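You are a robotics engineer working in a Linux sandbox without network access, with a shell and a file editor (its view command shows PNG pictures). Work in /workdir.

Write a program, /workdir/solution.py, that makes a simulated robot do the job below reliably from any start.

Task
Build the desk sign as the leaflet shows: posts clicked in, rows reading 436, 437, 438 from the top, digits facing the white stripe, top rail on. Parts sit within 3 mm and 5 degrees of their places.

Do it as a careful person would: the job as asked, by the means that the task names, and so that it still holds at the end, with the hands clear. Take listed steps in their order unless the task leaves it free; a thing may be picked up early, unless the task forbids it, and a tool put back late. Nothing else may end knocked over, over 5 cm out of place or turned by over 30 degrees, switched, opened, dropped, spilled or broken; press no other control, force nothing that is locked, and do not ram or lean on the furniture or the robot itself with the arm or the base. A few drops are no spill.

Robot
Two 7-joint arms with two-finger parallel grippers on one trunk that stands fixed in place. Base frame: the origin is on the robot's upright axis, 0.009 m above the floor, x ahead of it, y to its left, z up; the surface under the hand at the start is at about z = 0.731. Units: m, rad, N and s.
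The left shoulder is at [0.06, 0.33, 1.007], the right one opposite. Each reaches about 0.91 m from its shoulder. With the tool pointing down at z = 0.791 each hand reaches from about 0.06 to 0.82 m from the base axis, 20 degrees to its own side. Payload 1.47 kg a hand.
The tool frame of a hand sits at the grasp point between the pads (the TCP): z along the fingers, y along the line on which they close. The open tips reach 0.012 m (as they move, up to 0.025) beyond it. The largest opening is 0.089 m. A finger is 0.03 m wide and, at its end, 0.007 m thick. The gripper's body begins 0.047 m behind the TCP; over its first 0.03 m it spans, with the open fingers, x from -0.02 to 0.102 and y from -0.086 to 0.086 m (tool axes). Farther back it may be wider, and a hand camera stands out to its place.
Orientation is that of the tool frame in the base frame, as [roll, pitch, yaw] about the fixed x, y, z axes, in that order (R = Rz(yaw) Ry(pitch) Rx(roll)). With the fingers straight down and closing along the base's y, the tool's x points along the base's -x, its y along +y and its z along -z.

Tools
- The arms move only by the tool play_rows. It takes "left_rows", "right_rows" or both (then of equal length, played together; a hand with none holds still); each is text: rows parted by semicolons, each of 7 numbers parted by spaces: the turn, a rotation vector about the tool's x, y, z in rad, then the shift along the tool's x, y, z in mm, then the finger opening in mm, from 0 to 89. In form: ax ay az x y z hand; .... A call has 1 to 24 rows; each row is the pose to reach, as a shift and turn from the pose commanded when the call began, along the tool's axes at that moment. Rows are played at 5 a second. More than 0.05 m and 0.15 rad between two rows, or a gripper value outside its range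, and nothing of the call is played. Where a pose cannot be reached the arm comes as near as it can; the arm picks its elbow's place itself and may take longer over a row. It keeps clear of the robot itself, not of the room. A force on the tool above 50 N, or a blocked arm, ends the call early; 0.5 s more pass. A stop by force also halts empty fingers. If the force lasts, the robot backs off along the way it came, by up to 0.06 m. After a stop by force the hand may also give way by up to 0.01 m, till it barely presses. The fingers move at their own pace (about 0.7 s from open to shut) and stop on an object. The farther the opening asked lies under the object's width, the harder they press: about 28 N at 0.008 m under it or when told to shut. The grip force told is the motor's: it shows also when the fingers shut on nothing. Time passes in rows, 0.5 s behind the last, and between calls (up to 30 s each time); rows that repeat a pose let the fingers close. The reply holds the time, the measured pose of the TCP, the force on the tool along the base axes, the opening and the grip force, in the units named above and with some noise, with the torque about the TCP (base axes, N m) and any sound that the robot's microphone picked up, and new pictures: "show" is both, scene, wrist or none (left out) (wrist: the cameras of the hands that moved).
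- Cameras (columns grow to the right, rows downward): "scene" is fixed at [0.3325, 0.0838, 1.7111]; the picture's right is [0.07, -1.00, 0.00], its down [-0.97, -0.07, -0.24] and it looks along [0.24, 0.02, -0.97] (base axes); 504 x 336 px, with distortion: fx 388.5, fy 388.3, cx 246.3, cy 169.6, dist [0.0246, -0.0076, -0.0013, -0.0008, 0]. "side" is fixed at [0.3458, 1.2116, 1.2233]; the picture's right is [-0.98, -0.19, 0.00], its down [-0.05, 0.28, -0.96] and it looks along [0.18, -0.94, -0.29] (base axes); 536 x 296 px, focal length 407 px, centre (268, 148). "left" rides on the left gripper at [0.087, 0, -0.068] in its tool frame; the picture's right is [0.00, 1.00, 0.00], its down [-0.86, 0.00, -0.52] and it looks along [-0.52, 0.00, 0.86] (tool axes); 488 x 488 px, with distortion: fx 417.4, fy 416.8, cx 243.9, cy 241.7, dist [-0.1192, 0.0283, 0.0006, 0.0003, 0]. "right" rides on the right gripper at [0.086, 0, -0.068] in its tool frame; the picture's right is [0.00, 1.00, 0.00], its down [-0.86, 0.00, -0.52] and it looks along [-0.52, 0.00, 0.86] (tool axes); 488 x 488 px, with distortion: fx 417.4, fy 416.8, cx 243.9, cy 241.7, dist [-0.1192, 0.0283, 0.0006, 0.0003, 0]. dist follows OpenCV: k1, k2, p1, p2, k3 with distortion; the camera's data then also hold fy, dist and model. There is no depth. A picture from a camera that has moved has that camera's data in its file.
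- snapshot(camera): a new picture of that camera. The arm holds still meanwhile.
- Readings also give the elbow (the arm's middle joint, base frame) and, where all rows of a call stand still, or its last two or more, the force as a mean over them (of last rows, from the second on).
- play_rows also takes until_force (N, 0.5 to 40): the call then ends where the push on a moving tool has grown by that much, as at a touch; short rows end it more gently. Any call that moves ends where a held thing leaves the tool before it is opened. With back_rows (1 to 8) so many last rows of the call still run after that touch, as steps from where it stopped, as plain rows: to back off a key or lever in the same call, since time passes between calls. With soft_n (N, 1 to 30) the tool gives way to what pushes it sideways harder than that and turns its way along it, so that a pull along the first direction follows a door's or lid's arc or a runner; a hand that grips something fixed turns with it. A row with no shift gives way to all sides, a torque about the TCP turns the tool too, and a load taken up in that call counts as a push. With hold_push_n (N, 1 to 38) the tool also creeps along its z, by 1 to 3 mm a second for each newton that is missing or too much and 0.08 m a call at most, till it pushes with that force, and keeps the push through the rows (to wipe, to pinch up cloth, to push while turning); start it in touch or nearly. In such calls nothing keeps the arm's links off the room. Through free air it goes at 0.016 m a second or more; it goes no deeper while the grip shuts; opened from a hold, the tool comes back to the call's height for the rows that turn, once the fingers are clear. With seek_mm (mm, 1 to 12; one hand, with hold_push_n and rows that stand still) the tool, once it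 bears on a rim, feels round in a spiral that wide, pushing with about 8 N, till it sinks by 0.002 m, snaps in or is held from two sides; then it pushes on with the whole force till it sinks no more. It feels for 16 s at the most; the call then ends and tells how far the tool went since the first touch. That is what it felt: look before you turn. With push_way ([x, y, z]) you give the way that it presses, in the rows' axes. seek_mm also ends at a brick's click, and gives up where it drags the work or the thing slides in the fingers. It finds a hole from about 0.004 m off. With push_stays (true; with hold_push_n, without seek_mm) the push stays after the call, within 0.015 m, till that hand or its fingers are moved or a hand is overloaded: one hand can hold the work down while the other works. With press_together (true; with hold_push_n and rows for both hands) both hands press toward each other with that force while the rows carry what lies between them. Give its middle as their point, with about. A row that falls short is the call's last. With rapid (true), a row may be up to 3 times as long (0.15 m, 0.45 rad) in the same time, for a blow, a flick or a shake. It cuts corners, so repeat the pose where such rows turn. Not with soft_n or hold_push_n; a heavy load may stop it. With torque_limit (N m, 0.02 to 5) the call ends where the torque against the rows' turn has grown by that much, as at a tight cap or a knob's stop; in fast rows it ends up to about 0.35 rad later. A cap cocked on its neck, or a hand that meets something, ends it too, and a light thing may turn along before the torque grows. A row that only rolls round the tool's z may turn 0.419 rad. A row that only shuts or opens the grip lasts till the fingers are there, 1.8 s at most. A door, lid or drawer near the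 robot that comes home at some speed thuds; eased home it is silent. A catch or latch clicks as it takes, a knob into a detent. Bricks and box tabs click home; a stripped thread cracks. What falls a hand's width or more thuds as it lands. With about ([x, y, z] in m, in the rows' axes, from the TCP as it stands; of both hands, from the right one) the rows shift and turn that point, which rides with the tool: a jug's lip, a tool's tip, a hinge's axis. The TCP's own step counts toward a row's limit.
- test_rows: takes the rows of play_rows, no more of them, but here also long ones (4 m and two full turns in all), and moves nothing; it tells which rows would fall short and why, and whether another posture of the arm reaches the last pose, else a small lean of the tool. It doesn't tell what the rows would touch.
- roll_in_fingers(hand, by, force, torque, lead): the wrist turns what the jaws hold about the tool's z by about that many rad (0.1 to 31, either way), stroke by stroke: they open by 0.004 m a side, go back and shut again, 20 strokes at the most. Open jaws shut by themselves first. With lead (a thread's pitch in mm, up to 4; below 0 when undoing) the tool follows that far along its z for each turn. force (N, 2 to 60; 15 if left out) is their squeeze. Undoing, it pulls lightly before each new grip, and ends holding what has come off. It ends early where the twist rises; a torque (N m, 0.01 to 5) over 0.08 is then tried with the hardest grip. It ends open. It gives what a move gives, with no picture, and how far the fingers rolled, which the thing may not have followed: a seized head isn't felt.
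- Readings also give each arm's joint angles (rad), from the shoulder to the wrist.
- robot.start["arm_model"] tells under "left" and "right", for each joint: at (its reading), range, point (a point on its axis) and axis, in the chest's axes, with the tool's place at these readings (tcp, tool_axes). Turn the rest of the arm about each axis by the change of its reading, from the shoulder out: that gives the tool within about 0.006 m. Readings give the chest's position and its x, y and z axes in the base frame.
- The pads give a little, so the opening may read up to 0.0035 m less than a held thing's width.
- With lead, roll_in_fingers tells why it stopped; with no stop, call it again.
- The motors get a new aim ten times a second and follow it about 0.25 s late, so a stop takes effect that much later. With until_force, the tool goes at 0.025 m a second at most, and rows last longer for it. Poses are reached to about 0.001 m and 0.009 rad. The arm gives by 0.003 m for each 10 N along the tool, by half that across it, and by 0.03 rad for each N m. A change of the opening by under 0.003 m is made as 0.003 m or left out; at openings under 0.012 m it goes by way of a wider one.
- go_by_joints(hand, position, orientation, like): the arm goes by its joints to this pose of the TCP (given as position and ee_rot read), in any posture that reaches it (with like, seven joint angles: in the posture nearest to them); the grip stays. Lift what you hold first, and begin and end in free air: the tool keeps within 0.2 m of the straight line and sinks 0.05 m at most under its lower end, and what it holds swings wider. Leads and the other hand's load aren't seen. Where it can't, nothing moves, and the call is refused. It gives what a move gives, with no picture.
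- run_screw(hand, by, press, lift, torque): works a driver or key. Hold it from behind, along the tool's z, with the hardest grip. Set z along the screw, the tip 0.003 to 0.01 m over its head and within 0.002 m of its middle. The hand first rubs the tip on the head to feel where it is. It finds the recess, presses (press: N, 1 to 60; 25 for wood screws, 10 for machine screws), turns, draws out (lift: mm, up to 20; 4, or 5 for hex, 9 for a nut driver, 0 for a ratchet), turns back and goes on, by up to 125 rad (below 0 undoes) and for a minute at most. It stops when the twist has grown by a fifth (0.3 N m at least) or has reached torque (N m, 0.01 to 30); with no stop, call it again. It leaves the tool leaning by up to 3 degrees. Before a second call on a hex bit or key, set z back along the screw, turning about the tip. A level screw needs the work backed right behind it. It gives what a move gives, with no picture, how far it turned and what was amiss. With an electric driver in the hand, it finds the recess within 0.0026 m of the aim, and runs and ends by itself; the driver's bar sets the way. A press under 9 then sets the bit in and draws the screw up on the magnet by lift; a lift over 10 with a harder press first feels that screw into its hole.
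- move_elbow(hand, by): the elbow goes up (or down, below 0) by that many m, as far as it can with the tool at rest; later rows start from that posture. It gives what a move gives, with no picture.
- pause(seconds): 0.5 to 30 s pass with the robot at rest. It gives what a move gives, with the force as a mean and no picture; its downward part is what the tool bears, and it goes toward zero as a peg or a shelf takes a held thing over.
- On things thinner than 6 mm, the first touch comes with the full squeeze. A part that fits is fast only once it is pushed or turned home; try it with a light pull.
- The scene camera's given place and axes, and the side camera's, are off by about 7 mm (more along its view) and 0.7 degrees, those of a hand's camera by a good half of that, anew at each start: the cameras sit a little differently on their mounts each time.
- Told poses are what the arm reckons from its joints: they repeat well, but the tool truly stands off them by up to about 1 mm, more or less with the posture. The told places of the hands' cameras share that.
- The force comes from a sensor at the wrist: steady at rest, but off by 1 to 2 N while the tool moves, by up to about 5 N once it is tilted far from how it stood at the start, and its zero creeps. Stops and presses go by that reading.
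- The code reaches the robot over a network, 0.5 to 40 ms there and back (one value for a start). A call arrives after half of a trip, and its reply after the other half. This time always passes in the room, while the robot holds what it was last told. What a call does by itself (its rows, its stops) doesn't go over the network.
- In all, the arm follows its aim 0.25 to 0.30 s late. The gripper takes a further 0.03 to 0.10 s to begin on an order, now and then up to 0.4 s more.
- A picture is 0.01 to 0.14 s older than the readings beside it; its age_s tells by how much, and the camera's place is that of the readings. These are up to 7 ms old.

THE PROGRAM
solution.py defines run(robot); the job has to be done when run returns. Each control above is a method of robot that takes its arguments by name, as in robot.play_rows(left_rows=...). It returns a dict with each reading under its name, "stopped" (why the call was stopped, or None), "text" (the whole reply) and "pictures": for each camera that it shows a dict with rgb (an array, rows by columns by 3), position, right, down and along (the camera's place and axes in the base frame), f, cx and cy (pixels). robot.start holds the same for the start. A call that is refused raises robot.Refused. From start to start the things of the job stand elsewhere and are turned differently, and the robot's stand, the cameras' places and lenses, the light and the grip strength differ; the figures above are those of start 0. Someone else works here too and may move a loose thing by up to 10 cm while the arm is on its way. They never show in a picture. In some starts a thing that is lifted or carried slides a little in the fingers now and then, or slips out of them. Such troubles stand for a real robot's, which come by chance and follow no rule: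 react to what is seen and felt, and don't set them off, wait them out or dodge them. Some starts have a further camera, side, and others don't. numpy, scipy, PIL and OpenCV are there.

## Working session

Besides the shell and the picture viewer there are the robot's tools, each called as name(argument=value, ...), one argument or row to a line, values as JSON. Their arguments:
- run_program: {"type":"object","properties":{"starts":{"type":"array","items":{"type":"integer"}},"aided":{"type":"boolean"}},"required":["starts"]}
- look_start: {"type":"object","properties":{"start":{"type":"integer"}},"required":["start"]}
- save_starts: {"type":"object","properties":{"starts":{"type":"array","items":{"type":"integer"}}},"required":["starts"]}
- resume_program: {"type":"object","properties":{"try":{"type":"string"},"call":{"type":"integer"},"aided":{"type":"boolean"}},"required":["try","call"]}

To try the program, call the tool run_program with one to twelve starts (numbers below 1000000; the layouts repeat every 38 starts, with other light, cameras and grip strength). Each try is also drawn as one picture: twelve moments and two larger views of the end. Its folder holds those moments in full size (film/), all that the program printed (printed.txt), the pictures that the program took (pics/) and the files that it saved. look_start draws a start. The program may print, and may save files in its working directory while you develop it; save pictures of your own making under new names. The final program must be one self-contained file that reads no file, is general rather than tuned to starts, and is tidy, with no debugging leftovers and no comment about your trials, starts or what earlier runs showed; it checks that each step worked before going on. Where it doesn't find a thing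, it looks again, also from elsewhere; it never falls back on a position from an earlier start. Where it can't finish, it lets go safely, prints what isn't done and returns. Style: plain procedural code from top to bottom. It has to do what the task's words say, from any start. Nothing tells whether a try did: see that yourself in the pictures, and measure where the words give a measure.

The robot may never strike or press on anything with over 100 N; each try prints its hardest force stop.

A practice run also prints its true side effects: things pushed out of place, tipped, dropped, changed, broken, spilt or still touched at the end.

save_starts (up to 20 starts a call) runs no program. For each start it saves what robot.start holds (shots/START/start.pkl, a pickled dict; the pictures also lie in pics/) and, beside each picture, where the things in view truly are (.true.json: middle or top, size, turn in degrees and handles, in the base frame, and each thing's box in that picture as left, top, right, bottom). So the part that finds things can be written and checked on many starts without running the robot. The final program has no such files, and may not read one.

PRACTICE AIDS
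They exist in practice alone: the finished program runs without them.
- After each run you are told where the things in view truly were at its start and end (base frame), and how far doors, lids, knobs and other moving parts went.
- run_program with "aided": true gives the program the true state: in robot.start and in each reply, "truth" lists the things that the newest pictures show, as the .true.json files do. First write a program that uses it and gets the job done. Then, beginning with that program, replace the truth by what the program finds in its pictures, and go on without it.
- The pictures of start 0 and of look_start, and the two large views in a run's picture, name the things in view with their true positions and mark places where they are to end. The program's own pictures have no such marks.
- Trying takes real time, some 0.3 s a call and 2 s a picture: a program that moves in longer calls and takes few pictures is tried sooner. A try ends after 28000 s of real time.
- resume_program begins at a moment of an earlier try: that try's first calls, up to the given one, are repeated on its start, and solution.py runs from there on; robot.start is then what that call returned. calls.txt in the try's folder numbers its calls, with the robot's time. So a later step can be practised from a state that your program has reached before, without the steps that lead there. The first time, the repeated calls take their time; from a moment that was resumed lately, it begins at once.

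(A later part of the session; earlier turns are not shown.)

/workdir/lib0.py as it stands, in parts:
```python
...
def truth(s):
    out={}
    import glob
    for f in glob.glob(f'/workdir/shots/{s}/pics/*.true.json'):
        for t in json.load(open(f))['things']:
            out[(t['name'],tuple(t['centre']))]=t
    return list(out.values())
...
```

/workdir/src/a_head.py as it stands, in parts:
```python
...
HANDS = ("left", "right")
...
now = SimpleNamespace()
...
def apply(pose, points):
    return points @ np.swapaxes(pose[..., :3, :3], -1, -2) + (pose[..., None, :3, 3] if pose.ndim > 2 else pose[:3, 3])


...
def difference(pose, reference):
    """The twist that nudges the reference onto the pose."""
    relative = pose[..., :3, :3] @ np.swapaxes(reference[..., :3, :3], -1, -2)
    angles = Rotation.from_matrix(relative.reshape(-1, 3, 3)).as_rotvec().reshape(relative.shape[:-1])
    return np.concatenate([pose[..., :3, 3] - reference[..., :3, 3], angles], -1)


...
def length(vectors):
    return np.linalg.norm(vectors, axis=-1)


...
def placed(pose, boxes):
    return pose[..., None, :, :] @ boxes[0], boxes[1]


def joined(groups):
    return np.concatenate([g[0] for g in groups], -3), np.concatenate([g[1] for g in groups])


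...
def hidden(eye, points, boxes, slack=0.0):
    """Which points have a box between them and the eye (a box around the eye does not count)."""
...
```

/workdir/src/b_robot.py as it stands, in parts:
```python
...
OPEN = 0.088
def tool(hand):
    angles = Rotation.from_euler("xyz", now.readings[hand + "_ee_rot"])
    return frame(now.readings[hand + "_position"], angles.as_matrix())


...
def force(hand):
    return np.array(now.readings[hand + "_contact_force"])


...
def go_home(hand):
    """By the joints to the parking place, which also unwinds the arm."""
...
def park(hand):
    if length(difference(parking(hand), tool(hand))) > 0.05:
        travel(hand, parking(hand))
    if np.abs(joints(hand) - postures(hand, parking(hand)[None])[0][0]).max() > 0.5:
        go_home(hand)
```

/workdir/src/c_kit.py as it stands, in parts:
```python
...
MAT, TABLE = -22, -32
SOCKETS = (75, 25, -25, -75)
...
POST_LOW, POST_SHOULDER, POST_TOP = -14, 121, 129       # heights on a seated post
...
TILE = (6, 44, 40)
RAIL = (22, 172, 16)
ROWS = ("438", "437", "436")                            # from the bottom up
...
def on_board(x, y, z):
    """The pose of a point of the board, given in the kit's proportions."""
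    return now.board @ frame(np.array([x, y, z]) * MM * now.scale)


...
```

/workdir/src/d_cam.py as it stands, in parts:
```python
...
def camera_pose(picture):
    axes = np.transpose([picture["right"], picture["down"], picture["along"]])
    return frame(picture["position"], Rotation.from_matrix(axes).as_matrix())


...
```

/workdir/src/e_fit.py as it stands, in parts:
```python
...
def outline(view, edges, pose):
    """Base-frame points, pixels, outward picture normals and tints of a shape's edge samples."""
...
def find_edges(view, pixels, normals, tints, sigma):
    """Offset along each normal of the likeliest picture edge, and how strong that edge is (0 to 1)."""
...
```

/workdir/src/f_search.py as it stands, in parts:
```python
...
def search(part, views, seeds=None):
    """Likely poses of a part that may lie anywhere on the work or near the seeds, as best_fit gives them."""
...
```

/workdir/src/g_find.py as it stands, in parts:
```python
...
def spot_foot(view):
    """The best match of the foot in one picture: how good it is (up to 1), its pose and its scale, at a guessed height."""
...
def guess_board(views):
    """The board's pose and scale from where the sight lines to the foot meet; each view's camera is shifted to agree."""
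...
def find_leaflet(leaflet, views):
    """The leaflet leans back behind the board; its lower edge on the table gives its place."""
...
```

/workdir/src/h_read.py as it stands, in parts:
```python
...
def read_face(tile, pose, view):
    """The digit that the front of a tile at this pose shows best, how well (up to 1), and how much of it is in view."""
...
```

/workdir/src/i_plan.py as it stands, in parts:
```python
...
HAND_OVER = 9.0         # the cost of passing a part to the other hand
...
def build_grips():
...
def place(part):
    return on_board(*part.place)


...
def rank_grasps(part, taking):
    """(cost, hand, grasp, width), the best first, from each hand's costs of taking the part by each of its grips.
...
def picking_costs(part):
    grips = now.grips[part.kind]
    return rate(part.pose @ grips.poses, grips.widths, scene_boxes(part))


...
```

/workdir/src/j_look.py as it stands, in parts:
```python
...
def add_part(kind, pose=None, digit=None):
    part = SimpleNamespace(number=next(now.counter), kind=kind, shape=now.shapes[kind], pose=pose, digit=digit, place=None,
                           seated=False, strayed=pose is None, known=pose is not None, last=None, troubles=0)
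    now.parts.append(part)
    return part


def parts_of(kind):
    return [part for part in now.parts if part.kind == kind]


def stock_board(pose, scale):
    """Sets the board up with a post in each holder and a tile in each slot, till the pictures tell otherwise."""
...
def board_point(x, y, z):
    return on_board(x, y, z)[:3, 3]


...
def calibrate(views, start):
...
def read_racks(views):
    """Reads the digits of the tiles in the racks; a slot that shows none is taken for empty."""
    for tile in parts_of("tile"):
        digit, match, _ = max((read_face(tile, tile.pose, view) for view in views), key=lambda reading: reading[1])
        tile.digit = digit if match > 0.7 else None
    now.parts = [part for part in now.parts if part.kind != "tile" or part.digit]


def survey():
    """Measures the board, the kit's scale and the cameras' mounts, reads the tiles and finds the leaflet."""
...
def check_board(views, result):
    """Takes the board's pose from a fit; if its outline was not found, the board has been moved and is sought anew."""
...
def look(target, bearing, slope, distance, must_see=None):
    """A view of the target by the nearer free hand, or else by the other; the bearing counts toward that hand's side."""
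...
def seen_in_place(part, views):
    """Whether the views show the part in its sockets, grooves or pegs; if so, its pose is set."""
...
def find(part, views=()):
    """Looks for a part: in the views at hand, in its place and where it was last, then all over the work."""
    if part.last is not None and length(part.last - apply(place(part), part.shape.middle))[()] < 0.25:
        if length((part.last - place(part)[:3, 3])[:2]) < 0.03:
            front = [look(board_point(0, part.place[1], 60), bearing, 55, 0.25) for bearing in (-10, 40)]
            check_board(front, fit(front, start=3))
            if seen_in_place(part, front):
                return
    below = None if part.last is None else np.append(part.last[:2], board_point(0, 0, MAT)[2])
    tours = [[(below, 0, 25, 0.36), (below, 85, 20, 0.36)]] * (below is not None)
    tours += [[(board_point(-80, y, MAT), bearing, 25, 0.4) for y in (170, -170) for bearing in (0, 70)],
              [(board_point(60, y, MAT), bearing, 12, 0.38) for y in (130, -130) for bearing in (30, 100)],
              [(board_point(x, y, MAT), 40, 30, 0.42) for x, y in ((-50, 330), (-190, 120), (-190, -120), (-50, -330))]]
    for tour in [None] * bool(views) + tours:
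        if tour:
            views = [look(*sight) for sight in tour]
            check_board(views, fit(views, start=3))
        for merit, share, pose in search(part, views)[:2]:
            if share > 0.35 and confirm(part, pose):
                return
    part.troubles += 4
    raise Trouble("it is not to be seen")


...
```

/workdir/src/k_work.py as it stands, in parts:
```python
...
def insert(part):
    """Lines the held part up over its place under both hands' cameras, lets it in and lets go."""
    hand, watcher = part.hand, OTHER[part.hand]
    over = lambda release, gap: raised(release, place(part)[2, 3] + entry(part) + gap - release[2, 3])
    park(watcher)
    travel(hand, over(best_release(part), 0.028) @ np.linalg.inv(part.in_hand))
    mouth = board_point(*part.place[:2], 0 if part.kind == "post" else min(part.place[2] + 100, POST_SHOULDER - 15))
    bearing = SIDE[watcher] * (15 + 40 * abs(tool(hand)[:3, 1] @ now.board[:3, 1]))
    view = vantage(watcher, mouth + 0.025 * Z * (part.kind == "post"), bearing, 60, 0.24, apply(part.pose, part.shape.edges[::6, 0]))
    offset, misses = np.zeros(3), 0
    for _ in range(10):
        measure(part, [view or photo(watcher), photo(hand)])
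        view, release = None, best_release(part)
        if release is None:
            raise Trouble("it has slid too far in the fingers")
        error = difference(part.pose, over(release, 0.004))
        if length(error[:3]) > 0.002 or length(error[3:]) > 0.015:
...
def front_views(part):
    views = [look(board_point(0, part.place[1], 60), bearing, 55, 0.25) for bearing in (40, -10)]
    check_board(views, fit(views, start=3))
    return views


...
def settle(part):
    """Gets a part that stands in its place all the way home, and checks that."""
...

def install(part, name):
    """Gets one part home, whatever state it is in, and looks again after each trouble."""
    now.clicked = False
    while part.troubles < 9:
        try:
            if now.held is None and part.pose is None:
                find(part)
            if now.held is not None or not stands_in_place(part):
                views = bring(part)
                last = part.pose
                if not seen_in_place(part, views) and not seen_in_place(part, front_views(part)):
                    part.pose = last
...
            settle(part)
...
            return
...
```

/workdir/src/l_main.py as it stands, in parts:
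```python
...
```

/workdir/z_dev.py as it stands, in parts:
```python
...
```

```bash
                    part.pose = last
                    lose(part, "it is not in its place after all")
            settle(part)
            part.pose, part.seated = place(part), True
            return
        except Trouble as trouble:
            print("%s: %s" % (name, trouble))
            part.troubles += 1
    raise Trouble("%s is not in" % name)


E
cat > src/l_main.py <<'E'
def make_plan():
    """The parts in the leaflet's order, each with its place and a name."""
    plan = []
    for k in (1, 0, 2, 3):
        post = parts_of("post")[k]
        post.place = (0, SOCKETS[k], 0)
        plan.append((post, "post %d" % (k + 1)))
    for row, digits in enumerate(ROWS):
        for column, digit in enumerate(digits):
            spare = [tile for tile in parts_of("tile") if tile.digit == digit and tile.place is None]
            target = (0, SOCKETS[column] - 25, (row + 0.5) * TILE[2])
            tile = max(spare, key=lambda tile: length(tile.pose[:3, 3] - board_point(*target)), default=None) or add_part("tile", digit=digit)
            tile.place = target
            plan.append((tile, "the %s of %s" % (digit, digits)))
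    rail = add_part("rail")
    rail.place = (0, 0, POST_SHOULDER + RAIL[2] / 2)
    return plan + [(rail, "the top rail")]


def begin(robot):
    now.robot, now.readings, now.clicked = robot, robot.start, False
    now.board, now.table, now.parts, now.held = None, 0.731, [], None
    now.random, now.counter = np.random.default_rng(0), itertools.count()
    now.gap, now.mount = {hand: OPEN for hand in HANDS}, {hand: np.eye(4) for hand in HANDS}
    now.white, now.mat_light = {}, {}
    now.camera = {hand: np.linalg.inv(tool(hand)) @ camera_pose(robot.start["pictures"][hand]) for hand in HANDS}
    for hand in HANDS:
        go_home(hand)


def run(robot):
    begin(robot)
    try:
        views = survey()
        plan = make_plan()
        find(plan[-1][0], views)
        for part, name in plan:
            install(part, name)
        print("The sign is built.")
    except Trouble as trouble:
        print("Not finished: %s." % trouble)
    for hand in HANDS:
        park(hand)
E
cat > z_dev.py <<'E'


# ---------------------------------------------------------------- development only
import pickle, time, os, traceback, copy
np.set_printoptions(precision=1, suppress=True, linewidth=220)
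DEV = SimpleNamespace(log=open("log.txt", "w"), n=0, truth={}, calls=0, depth=0)
def say(*a):
    print("%6.1f c%d" % (now.readings["t"], DEV.calls), " " * DEV.depth, *a, file=DEV.log, flush=True)
def ov(pose):
    """board-frame position (mm) and rotation vector (deg)"""
    d = difference(np.linalg.inv(now.board) @ pose, np.eye(4))
    return np.r_[d[:3] * 1000, np.degrees(d[3:])]
def dump(tag, **extra):
    DEV.n += 1
    state = {k: v for k, v in vars(now).items() if k not in ("robot", "counter", "grips", "readings")}
    state["readings"] = {k: v for k, v in now.readings.items() if k != "pictures"}
    def pack(v):
        d = dict(vars(v)); d["image"] = v.png; d.pop("png"); return d
    if "views" in extra: extra["views"] = [pack(v) for v in extra["views"]]
    pickle.dump(dict(state=state, truth=DEV.truth, start={k: v for k, v in now.robot.start.items() if k != "pictures"}, **extra), open("d%03d_%s.pkl" % (DEV.n, tag), "wb"))
    return "d%03d" % DEV.n
def truth_of(part):
    if part.pose is None: return ""
    word = part.kind if part.kind != "tile" else dict(zip("2345678", "two three four five six seven eight".split())).get(part.digit, "tile") + " tile"
    c = apply(part.pose, part.shape.middle)
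    T = [t for t in DEV.truth.values() if word in t["name"]]
    if not T: return ""
    t = min(T, key=lambda t: length(t["centre"] - c))
    return "est-true %s tilt %s" % ((c - t["centre"]) * 1000, t["tilt"])
_note = note
def note(reply):
    DEV.calls += 1
    if reply.get("truth"):
        if reply["t"] != getattr(DEV, "tt", None) and not getattr(DEV, "fresh", False): DEV.truth = {}
        DEV.fresh = True
        DEV.truth.update({(t["name"], tuple(t["centre"])): t for t in reply["truth"]})
    else: DEV.fresh = False
    DEV.last = reply
    extra = [l[:110] for l in reply["text"].split("\n") if not l.startswith(("left_", "right_", "chest", "t:", "stops so", "truth", "picture")) and l.strip()]
    now.readings = reply
    if extra and not reply.get("pictures"): say("reply", extra, {h: force(h) for h in HANDS})
    return _note(reply)
_photo = photo
def photo(name):
    view = _photo(name)
    view.png = cv2.imencode(".png", DEV.last["pictures"][name]["rgb"])[1].tobytes()
    return view
def traced(name, before=None, after=None):
    inner = globals()[name]
    def outer(*a, **k):
        t0 = time.process_time(); pre = before(*a, **k) if before else ""
        if pre is not None: say(">" + name, pre)
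        DEV.depth += 1
        try: r = inner(*a, **k)
        except Trouble as e:
            say("!" + name, e); raise
        finally: DEV.depth -= 1
        if after: say("<" + name, after(r, *a, **k), "cpu %.1f" % (time.process_time() - t0))
        return r
    globals()[name] = outer
_fit = fit
def fit(*a, **k):
    DEV.fits = getattr(DEV, "fits", [])[-12:] + [_fit(*a, **k)]
    return DEV.fits[-1]
def _pre_measure(part, views):
    DEV.before = part.pose; DEV.fits = []; DEV.tag = dump("measure", views=views, part=now.parts.index(part))
def _post_measure(r, part, views):
    d = difference(np.linalg.inv(tool(part.hand)) @ part.pose, np.linalg.inv(tool(part.hand)) @ DEV.before)
    return "%s moved %s at %s fits %s %s" % (DEV.tag, np.r_[d[:3] * 1000, np.degrees(d[3:])], ov(part.pose), [(round(f.gains[0]), round(float(f.shares[0]), 2), round(float(f.board_share), 2)) for f in DEV.fits], truth_of(part))
traced("measure", _pre_measure, _post_measure)
traced("install", lambda part, name: "==== " + name, lambda r, part, name: truth_of(part))
traced("survey", None, lambda r: "%s board %s scale %.3f mounts %s digits %s leaflet %s" % (dump("survey", views=r), now.board[:3, 3] * 1000, now.scale, [difference(now.mount[h], np.eye(4)) * 1000 for h in HANDS], [t.digit for t in parts_of("tile")], [l.pose is not None and ov(l.pose) for l in parts_of("leaflet")]))
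traced("calibrate", lambda views, start: None, lambda r, views, start: (100 * DEV.fits[-1].found[:, 0] / DEV.fits[-1].seen[:, 0]).round())
traced("rank_grasps", lambda *a: None, lambda r, part, taking: [(round(float(c), 1), h, (g[:3, 3] * 1000).round(), g[:3, 2].round(2).tolist(), g[:3, 0].round(2).tolist()) for c, h, g, w in r[:1]])
traced("close_in", lambda hand, part, grasp, width: "%s look %s %s %s" % (hand, DEV.fits[-1].shares * 100, ov(part.pose), truth_of(part)), lambda r, hand, part, g, width: "width %.1f of %.1f" % (part.gripped * 1000, width * 1000))
traced("slide_to", lambda *a: None, lambda r, hand, goal, d, l: "%s left %s F %s" % (r, difference(goal, tool(hand)) * 1000, force(hand)))
traced("search", lambda part, views, seeds=None: dump("search", views=views, part=now.parts.index(part), seeds=seeds), lambda r, *a: [(round(m), round(float(s), 2), ov(p).round()) for m, s, p in r[:3]])
traced("seen_in_place", lambda part, views: dump("seen", views=views, part=now.parts.index(part)) and None, lambda r, part, views: "d%03d %s %s %s %s" % (DEV.n, r, part.pose is not None and ov(part.pose), part.kind != "tile" and DEV.fits[-1].shares * 100, truth_of(part)))
traced("find", lambda part, *a: part.kind, lambda r, part, *a: "%s known %s %s" % (ov(part.pose), part.known, truth_of(part)))
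traced("press", lambda part, limit: "", lambda r, *a: "%s clicked %s" % (r, now.clicked))
for _n in ("hand_over", "read_in_hand", "sight_board"): traced(_n, lambda *a: "")
_play = play
def play(hand, steps, gap=None, **k):
    r = _play(hand, steps, gap, **k)
    if len(steps) == 1 and gap is None and not k: say("step", hand, ov(tool(hand))[:3], force(hand))
    return r
_run = run
def run(robot):
    try: _run(robot)
    except Exception:
        traceback.print_exc(); traceback.print_exc(file=DEV.log); dump("crash")
    say("end"); print("t", now.readings["t"], "calls", DEV.calls)
E
cat > build.sh <<'E'
#!/bin/sh
cd /workdir
if [ "$1" = final ]; then cat src/[a-y]_*.py > solution.py; else cat src/[a-y]_*.py z_dev.py $1 > solution.py; fi
python -m pyflakes solution.py 2>/dev/null | grep -v redefinition; python -c "import ast;ast.parse(open('solution.py').read())"; wc -l solution.py
E
chmod +x build.sh; ./build.sh
```

```text
1654 solution.py
```

```bash
cd /workdir && cat > dev.py <<'E'
import glob,pickle,time,sys
for f in sorted(glob.glob('/workdir/src/[a-y]_*.py')): exec(compile(open(f).read(),f,'exec'))
np.set_printoptions(precision=2,suppress=True,linewidth=200)
def load_survey(d):
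    D=pickle.load(open(d+'/shots.pkl','rb'))
    now.robot=SimpleNamespace(start=D['start']); now.readings=D['start']; now.held=None; now.parts=[]; now.white={}; now.mat_light={}
    now.random, now.counter = np.random.default_rng(0), itertools.count(); now.gap={h:OPEN for h in HANDS}
    now.mount={h:np.eye(4) for h in HANDS}; now.camera=D['camera']; now.table=0.731
    V=[]
    for s in D['shots']:
        v=SimpleNamespace(**s); v.image=cv2.GaussianBlur(v.rgb.astype(np.float32),(0,0),0.6); V.append(v)
    return D,V
def load(path):
    D=pickle.load(open(glob.glob(path+'*.pkl')[0],'rb')); vars(now).update(D['state']); now.robot=SimpleNamespace(start=D['start']); now.counter=itertools.count(100)
    V=[]
    for s in D.get('views',[]):
        v=SimpleNamespace(**s); v.rgb=cv2.imdecode(np.frombuffer(v.image,np.uint8),1); v.image=cv2.GaussianBlur(v.rgb.astype(np.float32),(0,0),0.6); V.append(v)
    return D,V,(now.parts[D['part']] if 'part' in D else None)
def ov(pose):
    d = difference(np.linalg.inv(now.board) @ pose, np.eye(4))
    return np.r_[d[:3] * 1000, np.degrees(d[3:])]
def overlay(view,bodies,zoom=2,crop=None,occl=True):
    im=cv2.resize((255*(view.image.clip(0,255)/255.)**0.7).astype(np.uint8)[...,::-1],None,fx=zoom,fy=zoom,interpolation=cv2.INTER_CUBIC)
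    if bodies: solids=joined([placed(p,s.boxes) for s,p in bodies])
    for shape,pose in bodies:
        pts,px,n,t,u=outline(view,shape.edges,pose)
        if occl: u&=~(hidden(view.pose[:3,3],pts,solids,-0.0003)|hidden(view.pose[:3,3],pts,view.arms,0.001))
        if not u.any(): continue
        off,st=find_edges(view,px[u],n[u],t[u],0.8)
        for p,o,s_ in zip(px[u],off,st):
            cv2.circle(im,tuple(np.round(((p+0.5)*zoom-0.5)*16).astype(int)),int(16*max(0.8,zoom/3)),(0,255,0) if abs(o)<1.3 and s_>0.4 else (0,0,255),-1,cv2.LINE_AA,4)
    if crop is not None: im=im[crop[1]*zoom:crop[3]*zoom,crop[0]*zoom:crop[2]*zoom]
    return im[::-1,::-1].copy() if view.name in HANDS else im
def sheet(ims,n,name='v/a.png'):
    h=max(i.shape[0] for i in ims); w=max(i.shape[1] for i in ims)
    ims=[cv2.copyMakeBorder(i,0,h-i.shape[0],0,w-i.shape[1],0) for i in ims]
    while len(ims)%n: ims.append(ims[0]*0)
    cv2.imwrite('/workdir/'+name,np.vstack([np.hstack(ims[i:i+n]) for i in range(0,len(ims),n)]))
def all_bodies(): return [(now.shapes['board'],now.board)]+[(p.shape,p.pose) for p in now.parts if p.pose is not None]
def prep(d):
    D,V=load_survey(d)
    tag=lambda *t:[v for v in V if v.tag in t]
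    far,near,racks=tag('first'),tag('cal1','cal2','cal3'),[V[3],V[2],V[9],V[8]]
    for v in far+near: v.spot=spot_foot(v)
    stock_board(*guess_board(far)); calibrate(far,4); print('far',difference(now.board,D['board'])*1000,now.scale/D['scale'])
    find_leaflet(add_part("leaflet"), far); print(ov(now.parts[-1].pose))
    spotted=far+near
    for v in spotted: v.pose=v.told@now.mount[v.name]
    stock_board(*guess_board(spotted)); calibrate(spotted,4)
    for v in racks: v.pose=v.told@now.mount[v.name]
    calibrate(spotted+racks,3); print('all',difference(now.board,D['board'])*1000,now.scale/D['scale'])
    print([[(a,round(float(b),2)) for a,b,c in [max((read_face(t,t.pose,v) for v in racks),key=lambda r:r[1])]][0] for t in parts_of('tile')])
    read_racks(racks); find_leaflet(add_part("leaflet"), far+racks[1::2]); print(ov(now.parts[-1].pose)); build_grips()
    return D,far+racks[1::2]
E
cat > t8.py <<'E'
exec(open('dev.py').read())
for d in sys.argv[1:]:
    D,W=prep(d); plan=make_plan(); rail=plan[-1][0]; print({k:len(g.poses) for k,g in now.grips.items()})
    res=search(rail,W); print([(round(float(a)),round(float(b),2),np.round(p[:3,3]*1000,1)) for a,b,p in res[:3]],[x['centre'] for x in D['truth'] if 'rail' in x['name']])
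    rail.pose=res[0][2]
    for part,name in plan:
        t=time.time(); o=rank_grasps(part,picking_costs(part))
        print(name,ov(part.pose)[:2].round(),len(o),[(round(float(c), 1), h, (g[:3, 3] * 1000).round(), g[:3, 2].round(2).tolist(), g[:3, 0].round(2).tolist()) for c, h, g, w in o[:1]],round(time.time()-t,1))
        part.pose,part.seated=place(part),True
E
python t8.py runs/011_start8 runs/011_start25 runs/011_start12
```

```text
far [ 1.67  0.34  1.8  -0.07  0.    1.11] 0.9919279987468678
[131.4   43.34 -30.18   0.44  30.    -1.64]
all [-0.5   0.56 -0.48  0.79  0.65  0.27] 1.0000725416577962
[('2', 0.92), ('4', 0.95), ('3', 0.95), ('3', 0.93), ('8', 0.94), ('4', 0.22), ('3', 0.95), ('6', 0.94), ('4', 0.95), ('5', 0.93), ('7', 0.95), ('4', 0.94)]
[131.4   30.29 -30.46   0.45  30.    -1.69]
{'post': 796, 'tile': 560, 'rail': 964}
[(111, 0.97, array([758.3, -21.6, 756.4])), (35, 0.73, array([758.3, -23.3, 764. ])), (33, 0.73, array([758.5, -19. , 764.2]))] [[0.759, -0.022, 0.757]]
post 2 [ 18. 162.] 104 [(1.6, 'left', array([ -4.,   0., 122.]), [0.26, 0.0, -0.97], [0.97, 0.0, 0.26])] 0.6
post 1 [ 18. 221.] 71 [(1.6, 'left', array([ -4.,   0., 122.]), [0.26, 0.0, -0.97], [0.97, 0.0, 0.26])] 0.7
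post 3 [  18. -162.] 129 [(1.5, 'right', array([  0.,  -4., 103.]), [0.0, 0.26, -0.97], [0.0, -0.97, -0.26])] 0.6
post 4 [  18. -221.] 199 [(1.4, 'right', array([  0.,   4., 103.]), [0.0, -0.26, -0.97], [0.0, 0.97, -0.26])] 0.6
the 4 of 438 [ -54. -253.] 6 [(3.5, 'right', array([ 0., -9., 25.]), [0.0, 0.5, -0.87], [0.0, 0.87, 0.5])] 0.4
the 3 of 438 [-54. 253.] 6 [(4.5, 'left', array([ 0.,  9., 25.]), [0.0, -0.5, -0.87], [0.0, -0.87, 0.5])] 0.4
the 8 of 438 [-126. -196.] 11 [(2.2, 'right', array([ 0., -5., 27.]), [0.0, 0.26, -0.97], [0.0, -0.97, -0.26])] 0.4
the 4 of 437 [-126.  196.] 11 [(3.5, 'right', array([ 0., -9., 25.]), [0.0, 0.5, -0.87], [0.0, 0.87, 0.5])] 0.4
the 3 of 437 [-126.  139.] 29 [(2.6, 'right', array([ 0., -9., 25.]), [0.0, 0.5, -0.87], [0.0, 0.87, 0.5])] 0.4
the 7 of 437 [ -54. -196.] 10 [(2.2, 'right', array([ 0., -5., 27.]), [0.0, 0.26, -0.97], [0.0, -0.97, -0.26])] 0.4
the 4 of 436 [-54. 139.] 6 [(3.8, 'left', array([ 0.,  9., 25.]), [0.0, -0.5, -0.87], [0.0, -0.87, 0.5])] 0.4
the 3 of 436 [-126. -139.] 32 [(2.6, 'right', array([ 0., -9., 25.]), [0.0, 0.5, -0.87], [0.0, 0.87, 0.5])] 0.5
the 6 of 436 [-54. 196.] 17 [(5.4, 'left', array([ 0., 12., 22.]), [0.0, -0.71, -0.71], [0.0, -0.71, 0.71])] 0.5
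the top rail [ 64. -10.] 0 [] 1.2
far [ 5.2   0.43 -9.82 -0.06  0.13 -1.13] 1.0193556762318712
[ 97.38 -82.05 -30.77   0.74  29.99  -2.75]
all [-0.67 -0.57 -0.81 -1.33  1.03 -0.11] 0.9988324933478316
[('2', 0.92), ('4', 0.94), ('3', 0.94), ('3', 0.94), ('8', 0.94), ('4', 0.23), ('3', 0.94), ('6', 0.94), ('4', 0.95), ('5', 0.94), ('7', 0.95), ('4', 0.95)]
[ 95.04 -84.22 -30.05   0.75  29.99  -2.81]
{'post': 798, 'tile': 552, 'rail': 964}
[(23, 0.85, array([618.6, 415.8, 748.8])), (4, 0.48, array([619.7, 416. , 750.7])), (-7, 0.46, array([619.8, 414.3, 755.2]))] [[0.62, 0.415, 0.748]]
post 2 [ 18. 160.] 130 [(1.2, 'left', array([  0.,   0., 109.]), [0.0, -0.0, -1.0], [0.0, 1.0, -0.0])] 0.6
post 1 [ 18. 219.] 167 [(1.2, 'left', array([  0.,   0., 109.]), [0.0, -0.0, -1.0], [0.0, 1.0, -0.0])] 0.7
post 3 [  18. -160.] 126 [(2.2, 'left', array([ -7.,   0., 120.]), [0.5, 0.0, -0.87], [0.87, 0.0, 0.5])] 0.6
post 4 [  18. -219.] 178 [(1.6, 'right', array([ -4.,   0., 121.]), [0.26, 0.0, -0.97], [0.97, 0.0, 0.26])] 0.6
the 4 of 438 [ -53. -251.] 7 [(2.6, 'left', array([ 0.,  9., 25.]), [0.0, -0.5, -0.87], [0.0, -0.87, 0.5])] 0.4
the 3 of 438 [-53. 251.] 10 [(1.9, 'left', array([ 0.,  5., 27.]), [0.0, -0.26, -0.97], [0.0, 0.97, -0.26])] 0.4
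the 8 of 438 [-124. -195.] 15 [(1.9, 'left', array([ 0.,  5., 27.]), [0.0, -0.26, -0.97], [0.0, 0.97, -0.26])] 0.4
the 4 of 437 [-124.  195.] 14 [(1.6, 'left', array([ 0.,  0., 27.]), [0.0, -0.0, -1.0], [0.0, 1.0, -0.0])] 0.4
the 3 of 437 [-124.  138.] 26 [(1.9, 'left', array([ 0.,  5., 27.]), [0.0, -0.26, -0.97], [0.0, 0.97, -0.26])] 0.4
the 7 of 437 [ -53. -195.] 11 [(1.9, 'left', array([ 0.,  5., 27.]), [0.0, -0.26, -0.97], [0.0, 0.97, -0.26])] 0.4
the 4 of 436 [-53. 138.] 10 [(1.6, 'left', array([ 0.,  0., 27.]), [0.0, -0.0, -1.0], [0.0, 1.0, -0.0])] 0.4
the 3 of 436 [-124. -138.] 28 [(1.9, 'left', array([ 0.,  5., 27.]), [0.0, -0.26, -0.97], [0.0, 0.97, -0.26])] 0.4
the 6 of 436 [-53. 195.] 16 [(1.9, 'left', array([ 0.,  5., 27.]), [0.0, -0.26, -0.97], [0.0, 0.97, -0.26])] 0.4
the top rail [-48. 323.] 4 [(3.6, 'left', array([ 0., 24., 23.]), [0.0, -0.0, -1.0], [0.0, 1.0, -0.0])] 1.2
far [ 0.22 -1.55  6.82  0.08  0.11 -0.56] 0.9932704632839251
[107.71 -52.8  -32.34   2.68  29.92 -10.01]
all [-1.22  0.46 -0.   -0.09  1.73  3.4 ] 0.9985160160800047
[('2', 0.92), ('4', 0.94), ('3', 0.94), ('3', 0.95), ('8', 0.95), ('4', 0.22), ('3', 0.94), ('6', 0.94), ('4', 0.95), ('5', 0.94), ('7', 0.95), ('4', 0.95)]
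[104.81 -71.37 -32.49   2.7   29.92 -10.05]
{'post': 764, 'tile': 576, 'rail': 936}
[(63, 0.78, array([462. ,  32.8, 754.3])), (35, 0.61, array([463. ,  30.5, 757.1])), (22, 0.5, array([464.2,  33.3, 758.5]))] [[0.467, 0.033, 0.753]]
post 2 [ 19. 173.] 184 [(1.0, 'left', array([  0.,   0., 130.]), [0.0, -0.0, -1.0], [0.0, 1.0, -0.0])] 0.7
post 1 [ 19. 236.] 201 [(1.0, 'left', array([  0.,   0., 130.]), [0.0, -0.0, -1.0], [0.0, 1.0, -0.0])] 0.7
post 3 [  19. -173.] 144 [(1.3, 'right', array([  0.,  -4., 109.]), [0.0, 0.26, -0.97], [0.0, 0.97, 0.26])] 0.6
post 4 [  19. -236.] 203 [(1.3, 'right', array([ 0.,  0., 89.]), [0.0, -0.0, -1.0], [0.0, 1.0, -0.0])] 0.7
the 4 of 438 [ -58. -271.] 6 [(2.4, 'left', array([ 0.,  9., 26.]), [0.0, -0.5, -0.87], [0.0, -0.87, 0.5])] 0.5
the 3 of 438 [-58. 271.] 10 [(1.3, 'left', array([ 0.,  0., 28.]), [0.0, -0.0, -1.0], [0.0, 1.0, -0.0])] 0.5
the 8 of 438 [-134. -210.] 18 [(1.7, 'left', array([ 0.,  5., 28.]), [0.0, -0.26, -0.97], [0.0, 0.97, -0.26])] 0.5
the 4 of 437 [-134.  210.] 15 [(1.3, 'left', array([ 0.,  0., 28.]), [0.0, -0.0, -1.0], [0.0, 1.0, -0.0])] 0.5
the 3 of 437 [-134.  149.] 44 [(1.3, 'left', array([ 0.,  0., 28.]), [0.0, -0.0, -1.0], [0.0, 1.0, -0.0])] 0.5
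the 7 of 437 [ -58. -210.] 14 [(1.7, 'left', array([ 0.,  5., 28.]), [0.0, -0.26, -0.97], [0.0, 0.97, -0.26])] 0.5
the 4 of 436 [-58. 149.] 8 [(1.3, 'left', array([ 0.,  0., 28.]), [0.0, -0.0, -1.0], [0.0, 1.0, -0.0])] 0.5
the 3 of 436 [-134. -149.] 45 [(1.3, 'left', array([ 0.,  0., 28.]), [0.0, -0.0, -1.0], [0.0, 1.0, -0.0])] 0.5
the 6 of 436 [-58. 210.] 32 [(1.7, 'left', array([ 0.,  5., 28.]), [0.0, -0.26, -0.97], [0.0, 0.97, -0.26])] 0.5
the top rail [-182.   -7.] 10 [(4.2, 'left', array([  0., -52., -23.]), [0.0, 0.0, 1.0], [0.0, -1.0, 0.0])] 1.2
```

```bash
cd /workdir && cat > src/l_main.py <<'E'
def make_plan(rail):
    """The leaflet's steps: a part, its place on the board, and a name."""
    plan = [(parts_of("post")[k], (0, SOCKETS[k], 0), "post %d" % (k + 1)) for k in (1, 0, 2, 3)]
    unused = parts_of("tile")
    for row, digits in enumerate(ROWS):
        for column, digit in enumerate(digits):
            spot = (0, SOCKETS[column] - 25, (row + 0.5) * TILE[2])
            fitting = [tile for tile in unused if tile.digit == digit]
            tile = min(fitting, key=lambda tile: length(tile.pose[:3, 3] - board_point(*spot))) if fitting else add_part("tile", digit=digit)
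            unused = [other for other in unused if other is not tile]
            plan.append((tile, spot, "the %s of %s" % (digit, digits)))
    return plan + [(rail, (0, 0, POST_SHOULDER + RAIL[2] / 2), "the top rail")]


def rail_shut_in(plan):
    """Whether the sign, once it stands, would keep the hands from the rail."""
    rail, poses = plan[-1][0], [part.pose for part, _, _ in plan]
    for part, spot, _ in plan[:-1]:
        part.pose = on_board(*spot)
    rail.place = plan[-1][1]
    options = rank_grasps(rail, picking_costs(rail))
    for (part, _, _), pose in zip(plan, poses):
        part.pose = pose
    return not options or options[0][0] > HAND_OVER


def begin(robot):
    now.robot, now.readings, now.clicked = robot, robot.start, False
    now.board, now.table, now.parts, now.held = None, 0.731, [], None
    now.random, now.counter = np.random.default_rng(0), itertools.count()
    now.gap, now.mount = {hand: OPEN for hand in HANDS}, {hand: np.eye(4) for hand in HANDS}
    now.white, now.mat_light = {}, {}
    now.camera = {hand: np.linalg.inv(tool(hand)) @ camera_pose(robot.start["pictures"][hand]) for hand in HANDS}
    for hand in HANDS:
        go_home(hand)


def run(robot):
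    begin(robot)
    try:
        views = survey()
        rail = add_part("rail")
        plan = make_plan(rail)
        find(rail, views)
        if rail_shut_in(plan):
            install(rail, (-100, 0, MAT + RAIL[2] / 2), "the rail, out of the way")
        for step in plan:
            install(*step)
        print("The sign is built.")
    except Trouble as trouble:
        print("Not finished: %s." % trouble)
    for hand in HANDS:
        park(hand)
E
python - <<'E'
def sub(p,a,b):
    s=open(p).read(); assert s.count(a)==1,(p,a,s.count(a)); open(p,'w').write(s.replace(a,b))
p='/workdir/src/k_work.py'
sub(p,'''def install(part, name):
    """Gets one part home, whatever state it is in, and looks again after each trouble."""
    now.clicked = False
''','''def install(part, spot, name):
    """Gets one part to its place, whatever state it is in, and looks again after each trouble."""
    part.place, part.troubles, now.clicked = spot, 0, False
''')
sub(p,'''            settle(part)
            part.pose, part.seated = place(part), True
''','''            if spot[2] >= 0:                            # part of the sign, not just laid on the mat
                settle(part)
                part.pose, part.seated = place(part), True
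''')
sub(p,'''    mouth = board_point(*part.place[:2], 0 if part.kind == "post" else min(part.place[2] + 100, POST_SHOULDER - 15))
''','''    mouth = board_point(*part.place[:2], {"post": 25, "tile": POST_SHOULDER - 15, "rail": part.place[2] - 15}[part.kind])
''')
sub(p,'''mouth + 0.025 * Z * (part.kind == "post"), bearing''','''mouth, bearing''')
p='/workdir/src/j_look.py'
sub(p,'''    if part.last is not None and length(part.last - apply(place(part), part.shape.middle))[()] < 0.25:
        if length((part.last - place(part)[:3, 3])[:2]) < 0.03:
            front = [look(board_point(0, part.place[1], 60), bearing, 55, 0.25) for bearing in (-10, 40)]
            check_board(front, fit(front, start=3))
            if seen_in_place(part, front):
                return
''','''    if part.last is not None and length((part.last - place(part)[:3, 3])[:2]) < 0.03 and seen_in_place(part, front_views(part)):
        return
''')
sub('/workdir/z_dev.py','''lambda part, name: "==== " + name, lambda r, part, name: truth_of(part))''','''lambda part, spot, name: "==== " + name, lambda r, part, spot, name: truth_of(part))''')
E
./build.sh
```

```text
1661 solution.py
```

run_program(
  starts=[38],
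  aided=true,
)

```text
start 38: the program ran to its end; ended at 4 s after 3 calls; force stops 0; side effects: none; picture: runs/012_start38/film.png
truly, at the start (base frame, m): number four tile middle [0.547, 0.296, 0.76], turned -93.0 degrees; number three tile middle [0.619, 0.349, 0.76], turned -93.0 degrees; number eight tile middle [0.528, -0.086, 0.76], turned -93.0 degrees; number four tile middle [0.614, 0.238, 0.76], turned -93.0 degrees; number three tile middle [0.531, -0.031, 0.76], turned -93.0 degrees; number seven tile middle [0.598, -0.09, 0.76], turned -93.0 degrees; number four tile middle [0.595, -0.145, 0.76], turned -93.0 degrees; number three tile middle [0.544, 0.241, 0.76], turned -93.0 degrees; number six tile middle [0.617, 0.293, 0.76], turned -93.0 degrees; sign top rail middle [0.514, 0.089, 0.748], turned 88.0 degrees; grooved post middle [0.688, 0.314, 0.81], turned -93.0 degrees; grooved post middle [0.685, 0.256, 0.81], turned -93.0 degrees; grooved post middle [0.669, -0.059, 0.81], turned -93.0 degrees; grooved post middle [0.667, -0.117, 0.81], turned -93.0 degrees; number five tile middle [0.601, -0.034, 0.76], turned -93.0 degrees; number two tile middle [0.549, 0.352, 0.76], turned -93.0 degrees
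truly, at the end (base frame, m): number four tile middle [0.547, 0.296, 0.76], turned -93.0 degrees; number three tile middle [0.619, 0.349, 0.76], turned -93.0 degrees; number eight tile middle [0.528, -0.086, 0.76], turned -93.0 degrees; number four tile middle [0.614, 0.238, 0.76], turned -93.0 degrees; number three tile middle [0.531, -0.031, 0.76], turned -93.0 degrees; number seven tile middle [0.598, -0.09, 0.76], turned -93.0 degrees; number four tile middle [0.595, -0.145, 0.76], turned -93.0 degrees; number three tile middle [0.544, 0.241, 0.76], turned -93.0 degrees; number six tile middle [0.617, 0.293, 0.76], turned -93.0 degrees; sign top rail middle [0.514, 0.089, 0.748], turned 88.0 degrees; grooved post middle [0.688, 0.314, 0.81], turned -93.0 degrees; grooved post middle [0.685, 0.256, 0.81], turned -93.0 degrees; grooved post middle [0.669, -0.059, 0.81], turned -93.0 degrees; grooved post middle [0.667, -0.117, 0.81], turned -93.0 degrees; purple cutting middle [0.478, -0.38, 0.787], turned 167.0 degrees; green cutting middle [0.545, -0.383, 0.787], turned 87.0 degrees
Traceback (most recent call last):
  File "solution.py", line 1658, in run
    try: _run(robot)
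         ~~~~^^^^^^^
  File "solution.py", line 1557, in run
    views = survey()
  File "solution.py", line 1623, in outer
    try: r = inner(*a, **k)
             ~~~~~^^^^^^^^^
  File "solution.py", line 1144, in survey
    far = sight_board()
  File "solution.py", line 1623, in outer
    try: r = inner(*a, **k)
             ~~~~~^^^^^^^^^
  File "solution.py", line 1111, in sight_board
    match, pose, _ = spot_foot(photo("scene"))
                               ~~~~~^^^^^^^^^
  File "solution.py", line 1614, in photo
    view = _photo(name)
  File "solution.py", line 463, in photo
    picture = note(now.robot.snapshot(camera=name))["pictures"][name]
              ~~~~^^^^^^^^^^^^^^^^^^^^^^^^^^^^^^^^^
  File "solution.py", line 1603, in note
    if reply["t"] != getattr(DEV, "tt", None) and not getattr(DEV, "fresh", False): DEV.truth = {}
       ~~~~~^^^^^
KeyError: 't'
t 3.9 calls 3
```

```bash
cd /workdir && python - <<'E'
def sub(p,a,b):
    s=open(p).read(); assert s.count(a)==1,(p,a,s.count(a)); open(p,'w').write(s.replace(a,b))
sub('src/d_cam.py','note(now.robot.snapshot(camera=name))["pictures"][name]','now.robot.snapshot(camera=name)["pictures"][name]')
p='z_dev.py'
s=open(p).read()
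a=s.index('_note = note'); b=s.index('def traced')
s=s[:a]+'''_note = note
def note(reply):
    DEV.calls += 1; DEV.fresh = False
    extra = [l[:110] for l in reply["text"].split("\\n") if not l.startswith(("left_", "right_", "chest", "t:", "stops so", "truth", "picture")) and l.strip()]
    now.readings = reply
    if extra: say("reply", extra, *[force(h) for h in HANDS])
    return _note(reply)
_photo = photo
def photo(name):
    robot = now.robot
    reply = robot.snapshot(camera=name); DEV.calls += 1
    if not getattr(DEV, "fresh", False): DEV.truth = {}
    DEV.fresh = True
    DEV.truth.update({(t["name"], tuple(t["centre"])): t for t in reply.get("truth") or []})
    now.robot = SimpleNamespace(start=robot.start, snapshot=lambda camera: reply)
    view = _photo(name); now.robot = robot
    view.png = cv2.imencode(".png", reply["pictures"][name]["rgb"])[1].tobytes()
    return view
'''+s[b:]
open(p,'w').write(s)
E
./build.sh
```

```text
1661 solution.py
```

run_program(
  starts=[38],
  aided=true,
)

```text
start 38: the program ran to its end; ended at 379 s after 180 calls; force stops 0; side effects: sign post is still touched; picture: runs/013_start38/film.png
truly, at the start (base frame, m): number four tile middle [0.547, 0.296, 0.76], turned -93.0 degrees; number three tile middle [0.619, 0.349, 0.76], turned -93.0 degrees; number eight tile middle [0.528, -0.086, 0.76], turned -93.0 degrees; number four tile middle [0.614, 0.238, 0.76], turned -93.0 degrees; number three tile middle [0.531, -0.031, 0.76], turned -93.0 degrees; number seven tile middle [0.598, -0.09, 0.76], turned -93.0 degrees; number four tile middle [0.595, -0.145, 0.76], turned -93.0 degrees; number three tile middle [0.544, 0.241, 0.76], turned -93.0 degrees; number six tile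 middle [0.617, 0.293, 0.76], turned -93.0 degrees; sign top rail middle [0.514, 0.089, 0.748], turned 88.0 degrees; grooved post middle [0.688, 0.314, 0.81], turned -93.0 degrees; grooved post middle [0.685, 0.256, 0.81], turned -93.0 degrees; grooved post middle [0.669, -0.059, 0.81], turned -93.0 degrees; grooved post middle [0.667, -0.117, 0.81], turned -93.0 degrees; number five tile middle [0.601, -0.034, 0.76], turned -93.0 degrees; number two tile middle [0.549, 0.352, 0.76], turned -93.0 degrees
truly, at the end (base frame, m): number four tile middle [0.547, 0.296, 0.76], turned -93.0 degrees; number three tile middle [0.619, 0.349, 0.76], turned -93.0 degrees; number eight tile middle [0.528, -0.086, 0.76], turned -93.0 degrees; number four tile middle [0.614, 0.238, 0.76], turned -93.0 degrees; number three tile middle [0.531, -0.031, 0.76], turned -93.0 degrees; number seven tile middle [0.598, -0.09, 0.76], turned -93.0 degrees; number four tile middle [0.595, -0.145, 0.76], turned -93.0 degrees; number three tile middle [0.544, 0.241, 0.76], turned -93.0 degrees; number six tile middle [0.617, 0.293, 0.76], turned -93.0 degrees; sign top rail middle [0.514, 0.089, 0.748], turned 88.0 degrees; grooved post middle [0.662, 0.172, 0.836], turned -29.0 degrees; grooved post middle [0.661, 0.123, 0.817], turned -93.0 degrees; grooved post middle [0.669, -0.059, 0.81], turned -93.0 degrees; grooved post middle [0.667, -0.117, 0.81], turned -93.0 degrees; sign foot middle [0.66, 0.099, 0.751], turned -93.0 degrees; sign parts board middle [0.602, 0.102, 0.743], turned -93.0 degrees
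post 1: move refused: row 1 steps farther than a row can; nothing moved
post 1: no free way for the right hand
post 1: no free way for the right hand
post 1: no free way for the right hand
post 1: no free way for the right hand
post 1: no free way for the right hand
post 1: no free way for the right hand
post 1: no free way for the right hand
post 1: no free way for the right hand
Not finished: post 1 is not in.
Traceback (most recent call last):
  File "solution.py", line 1658, in run
    try: _run(robot)
         ~~~~^^^^^^^
  File "solution.py", line 1569, in run
    park(hand)
    ~~~~^^^^^^
  File "solution.py", line 332, in park
    travel(hand, parking(hand))
    ~~~~~~^^^^^^^^^^^^^^^^^^^^^
  File "solution.py", line 305, in travel
    raise Trouble("no free way for the %s hand" % hand)
<run_path>.Trouble: no free way for the left hand
t 379.2 calls 179
```

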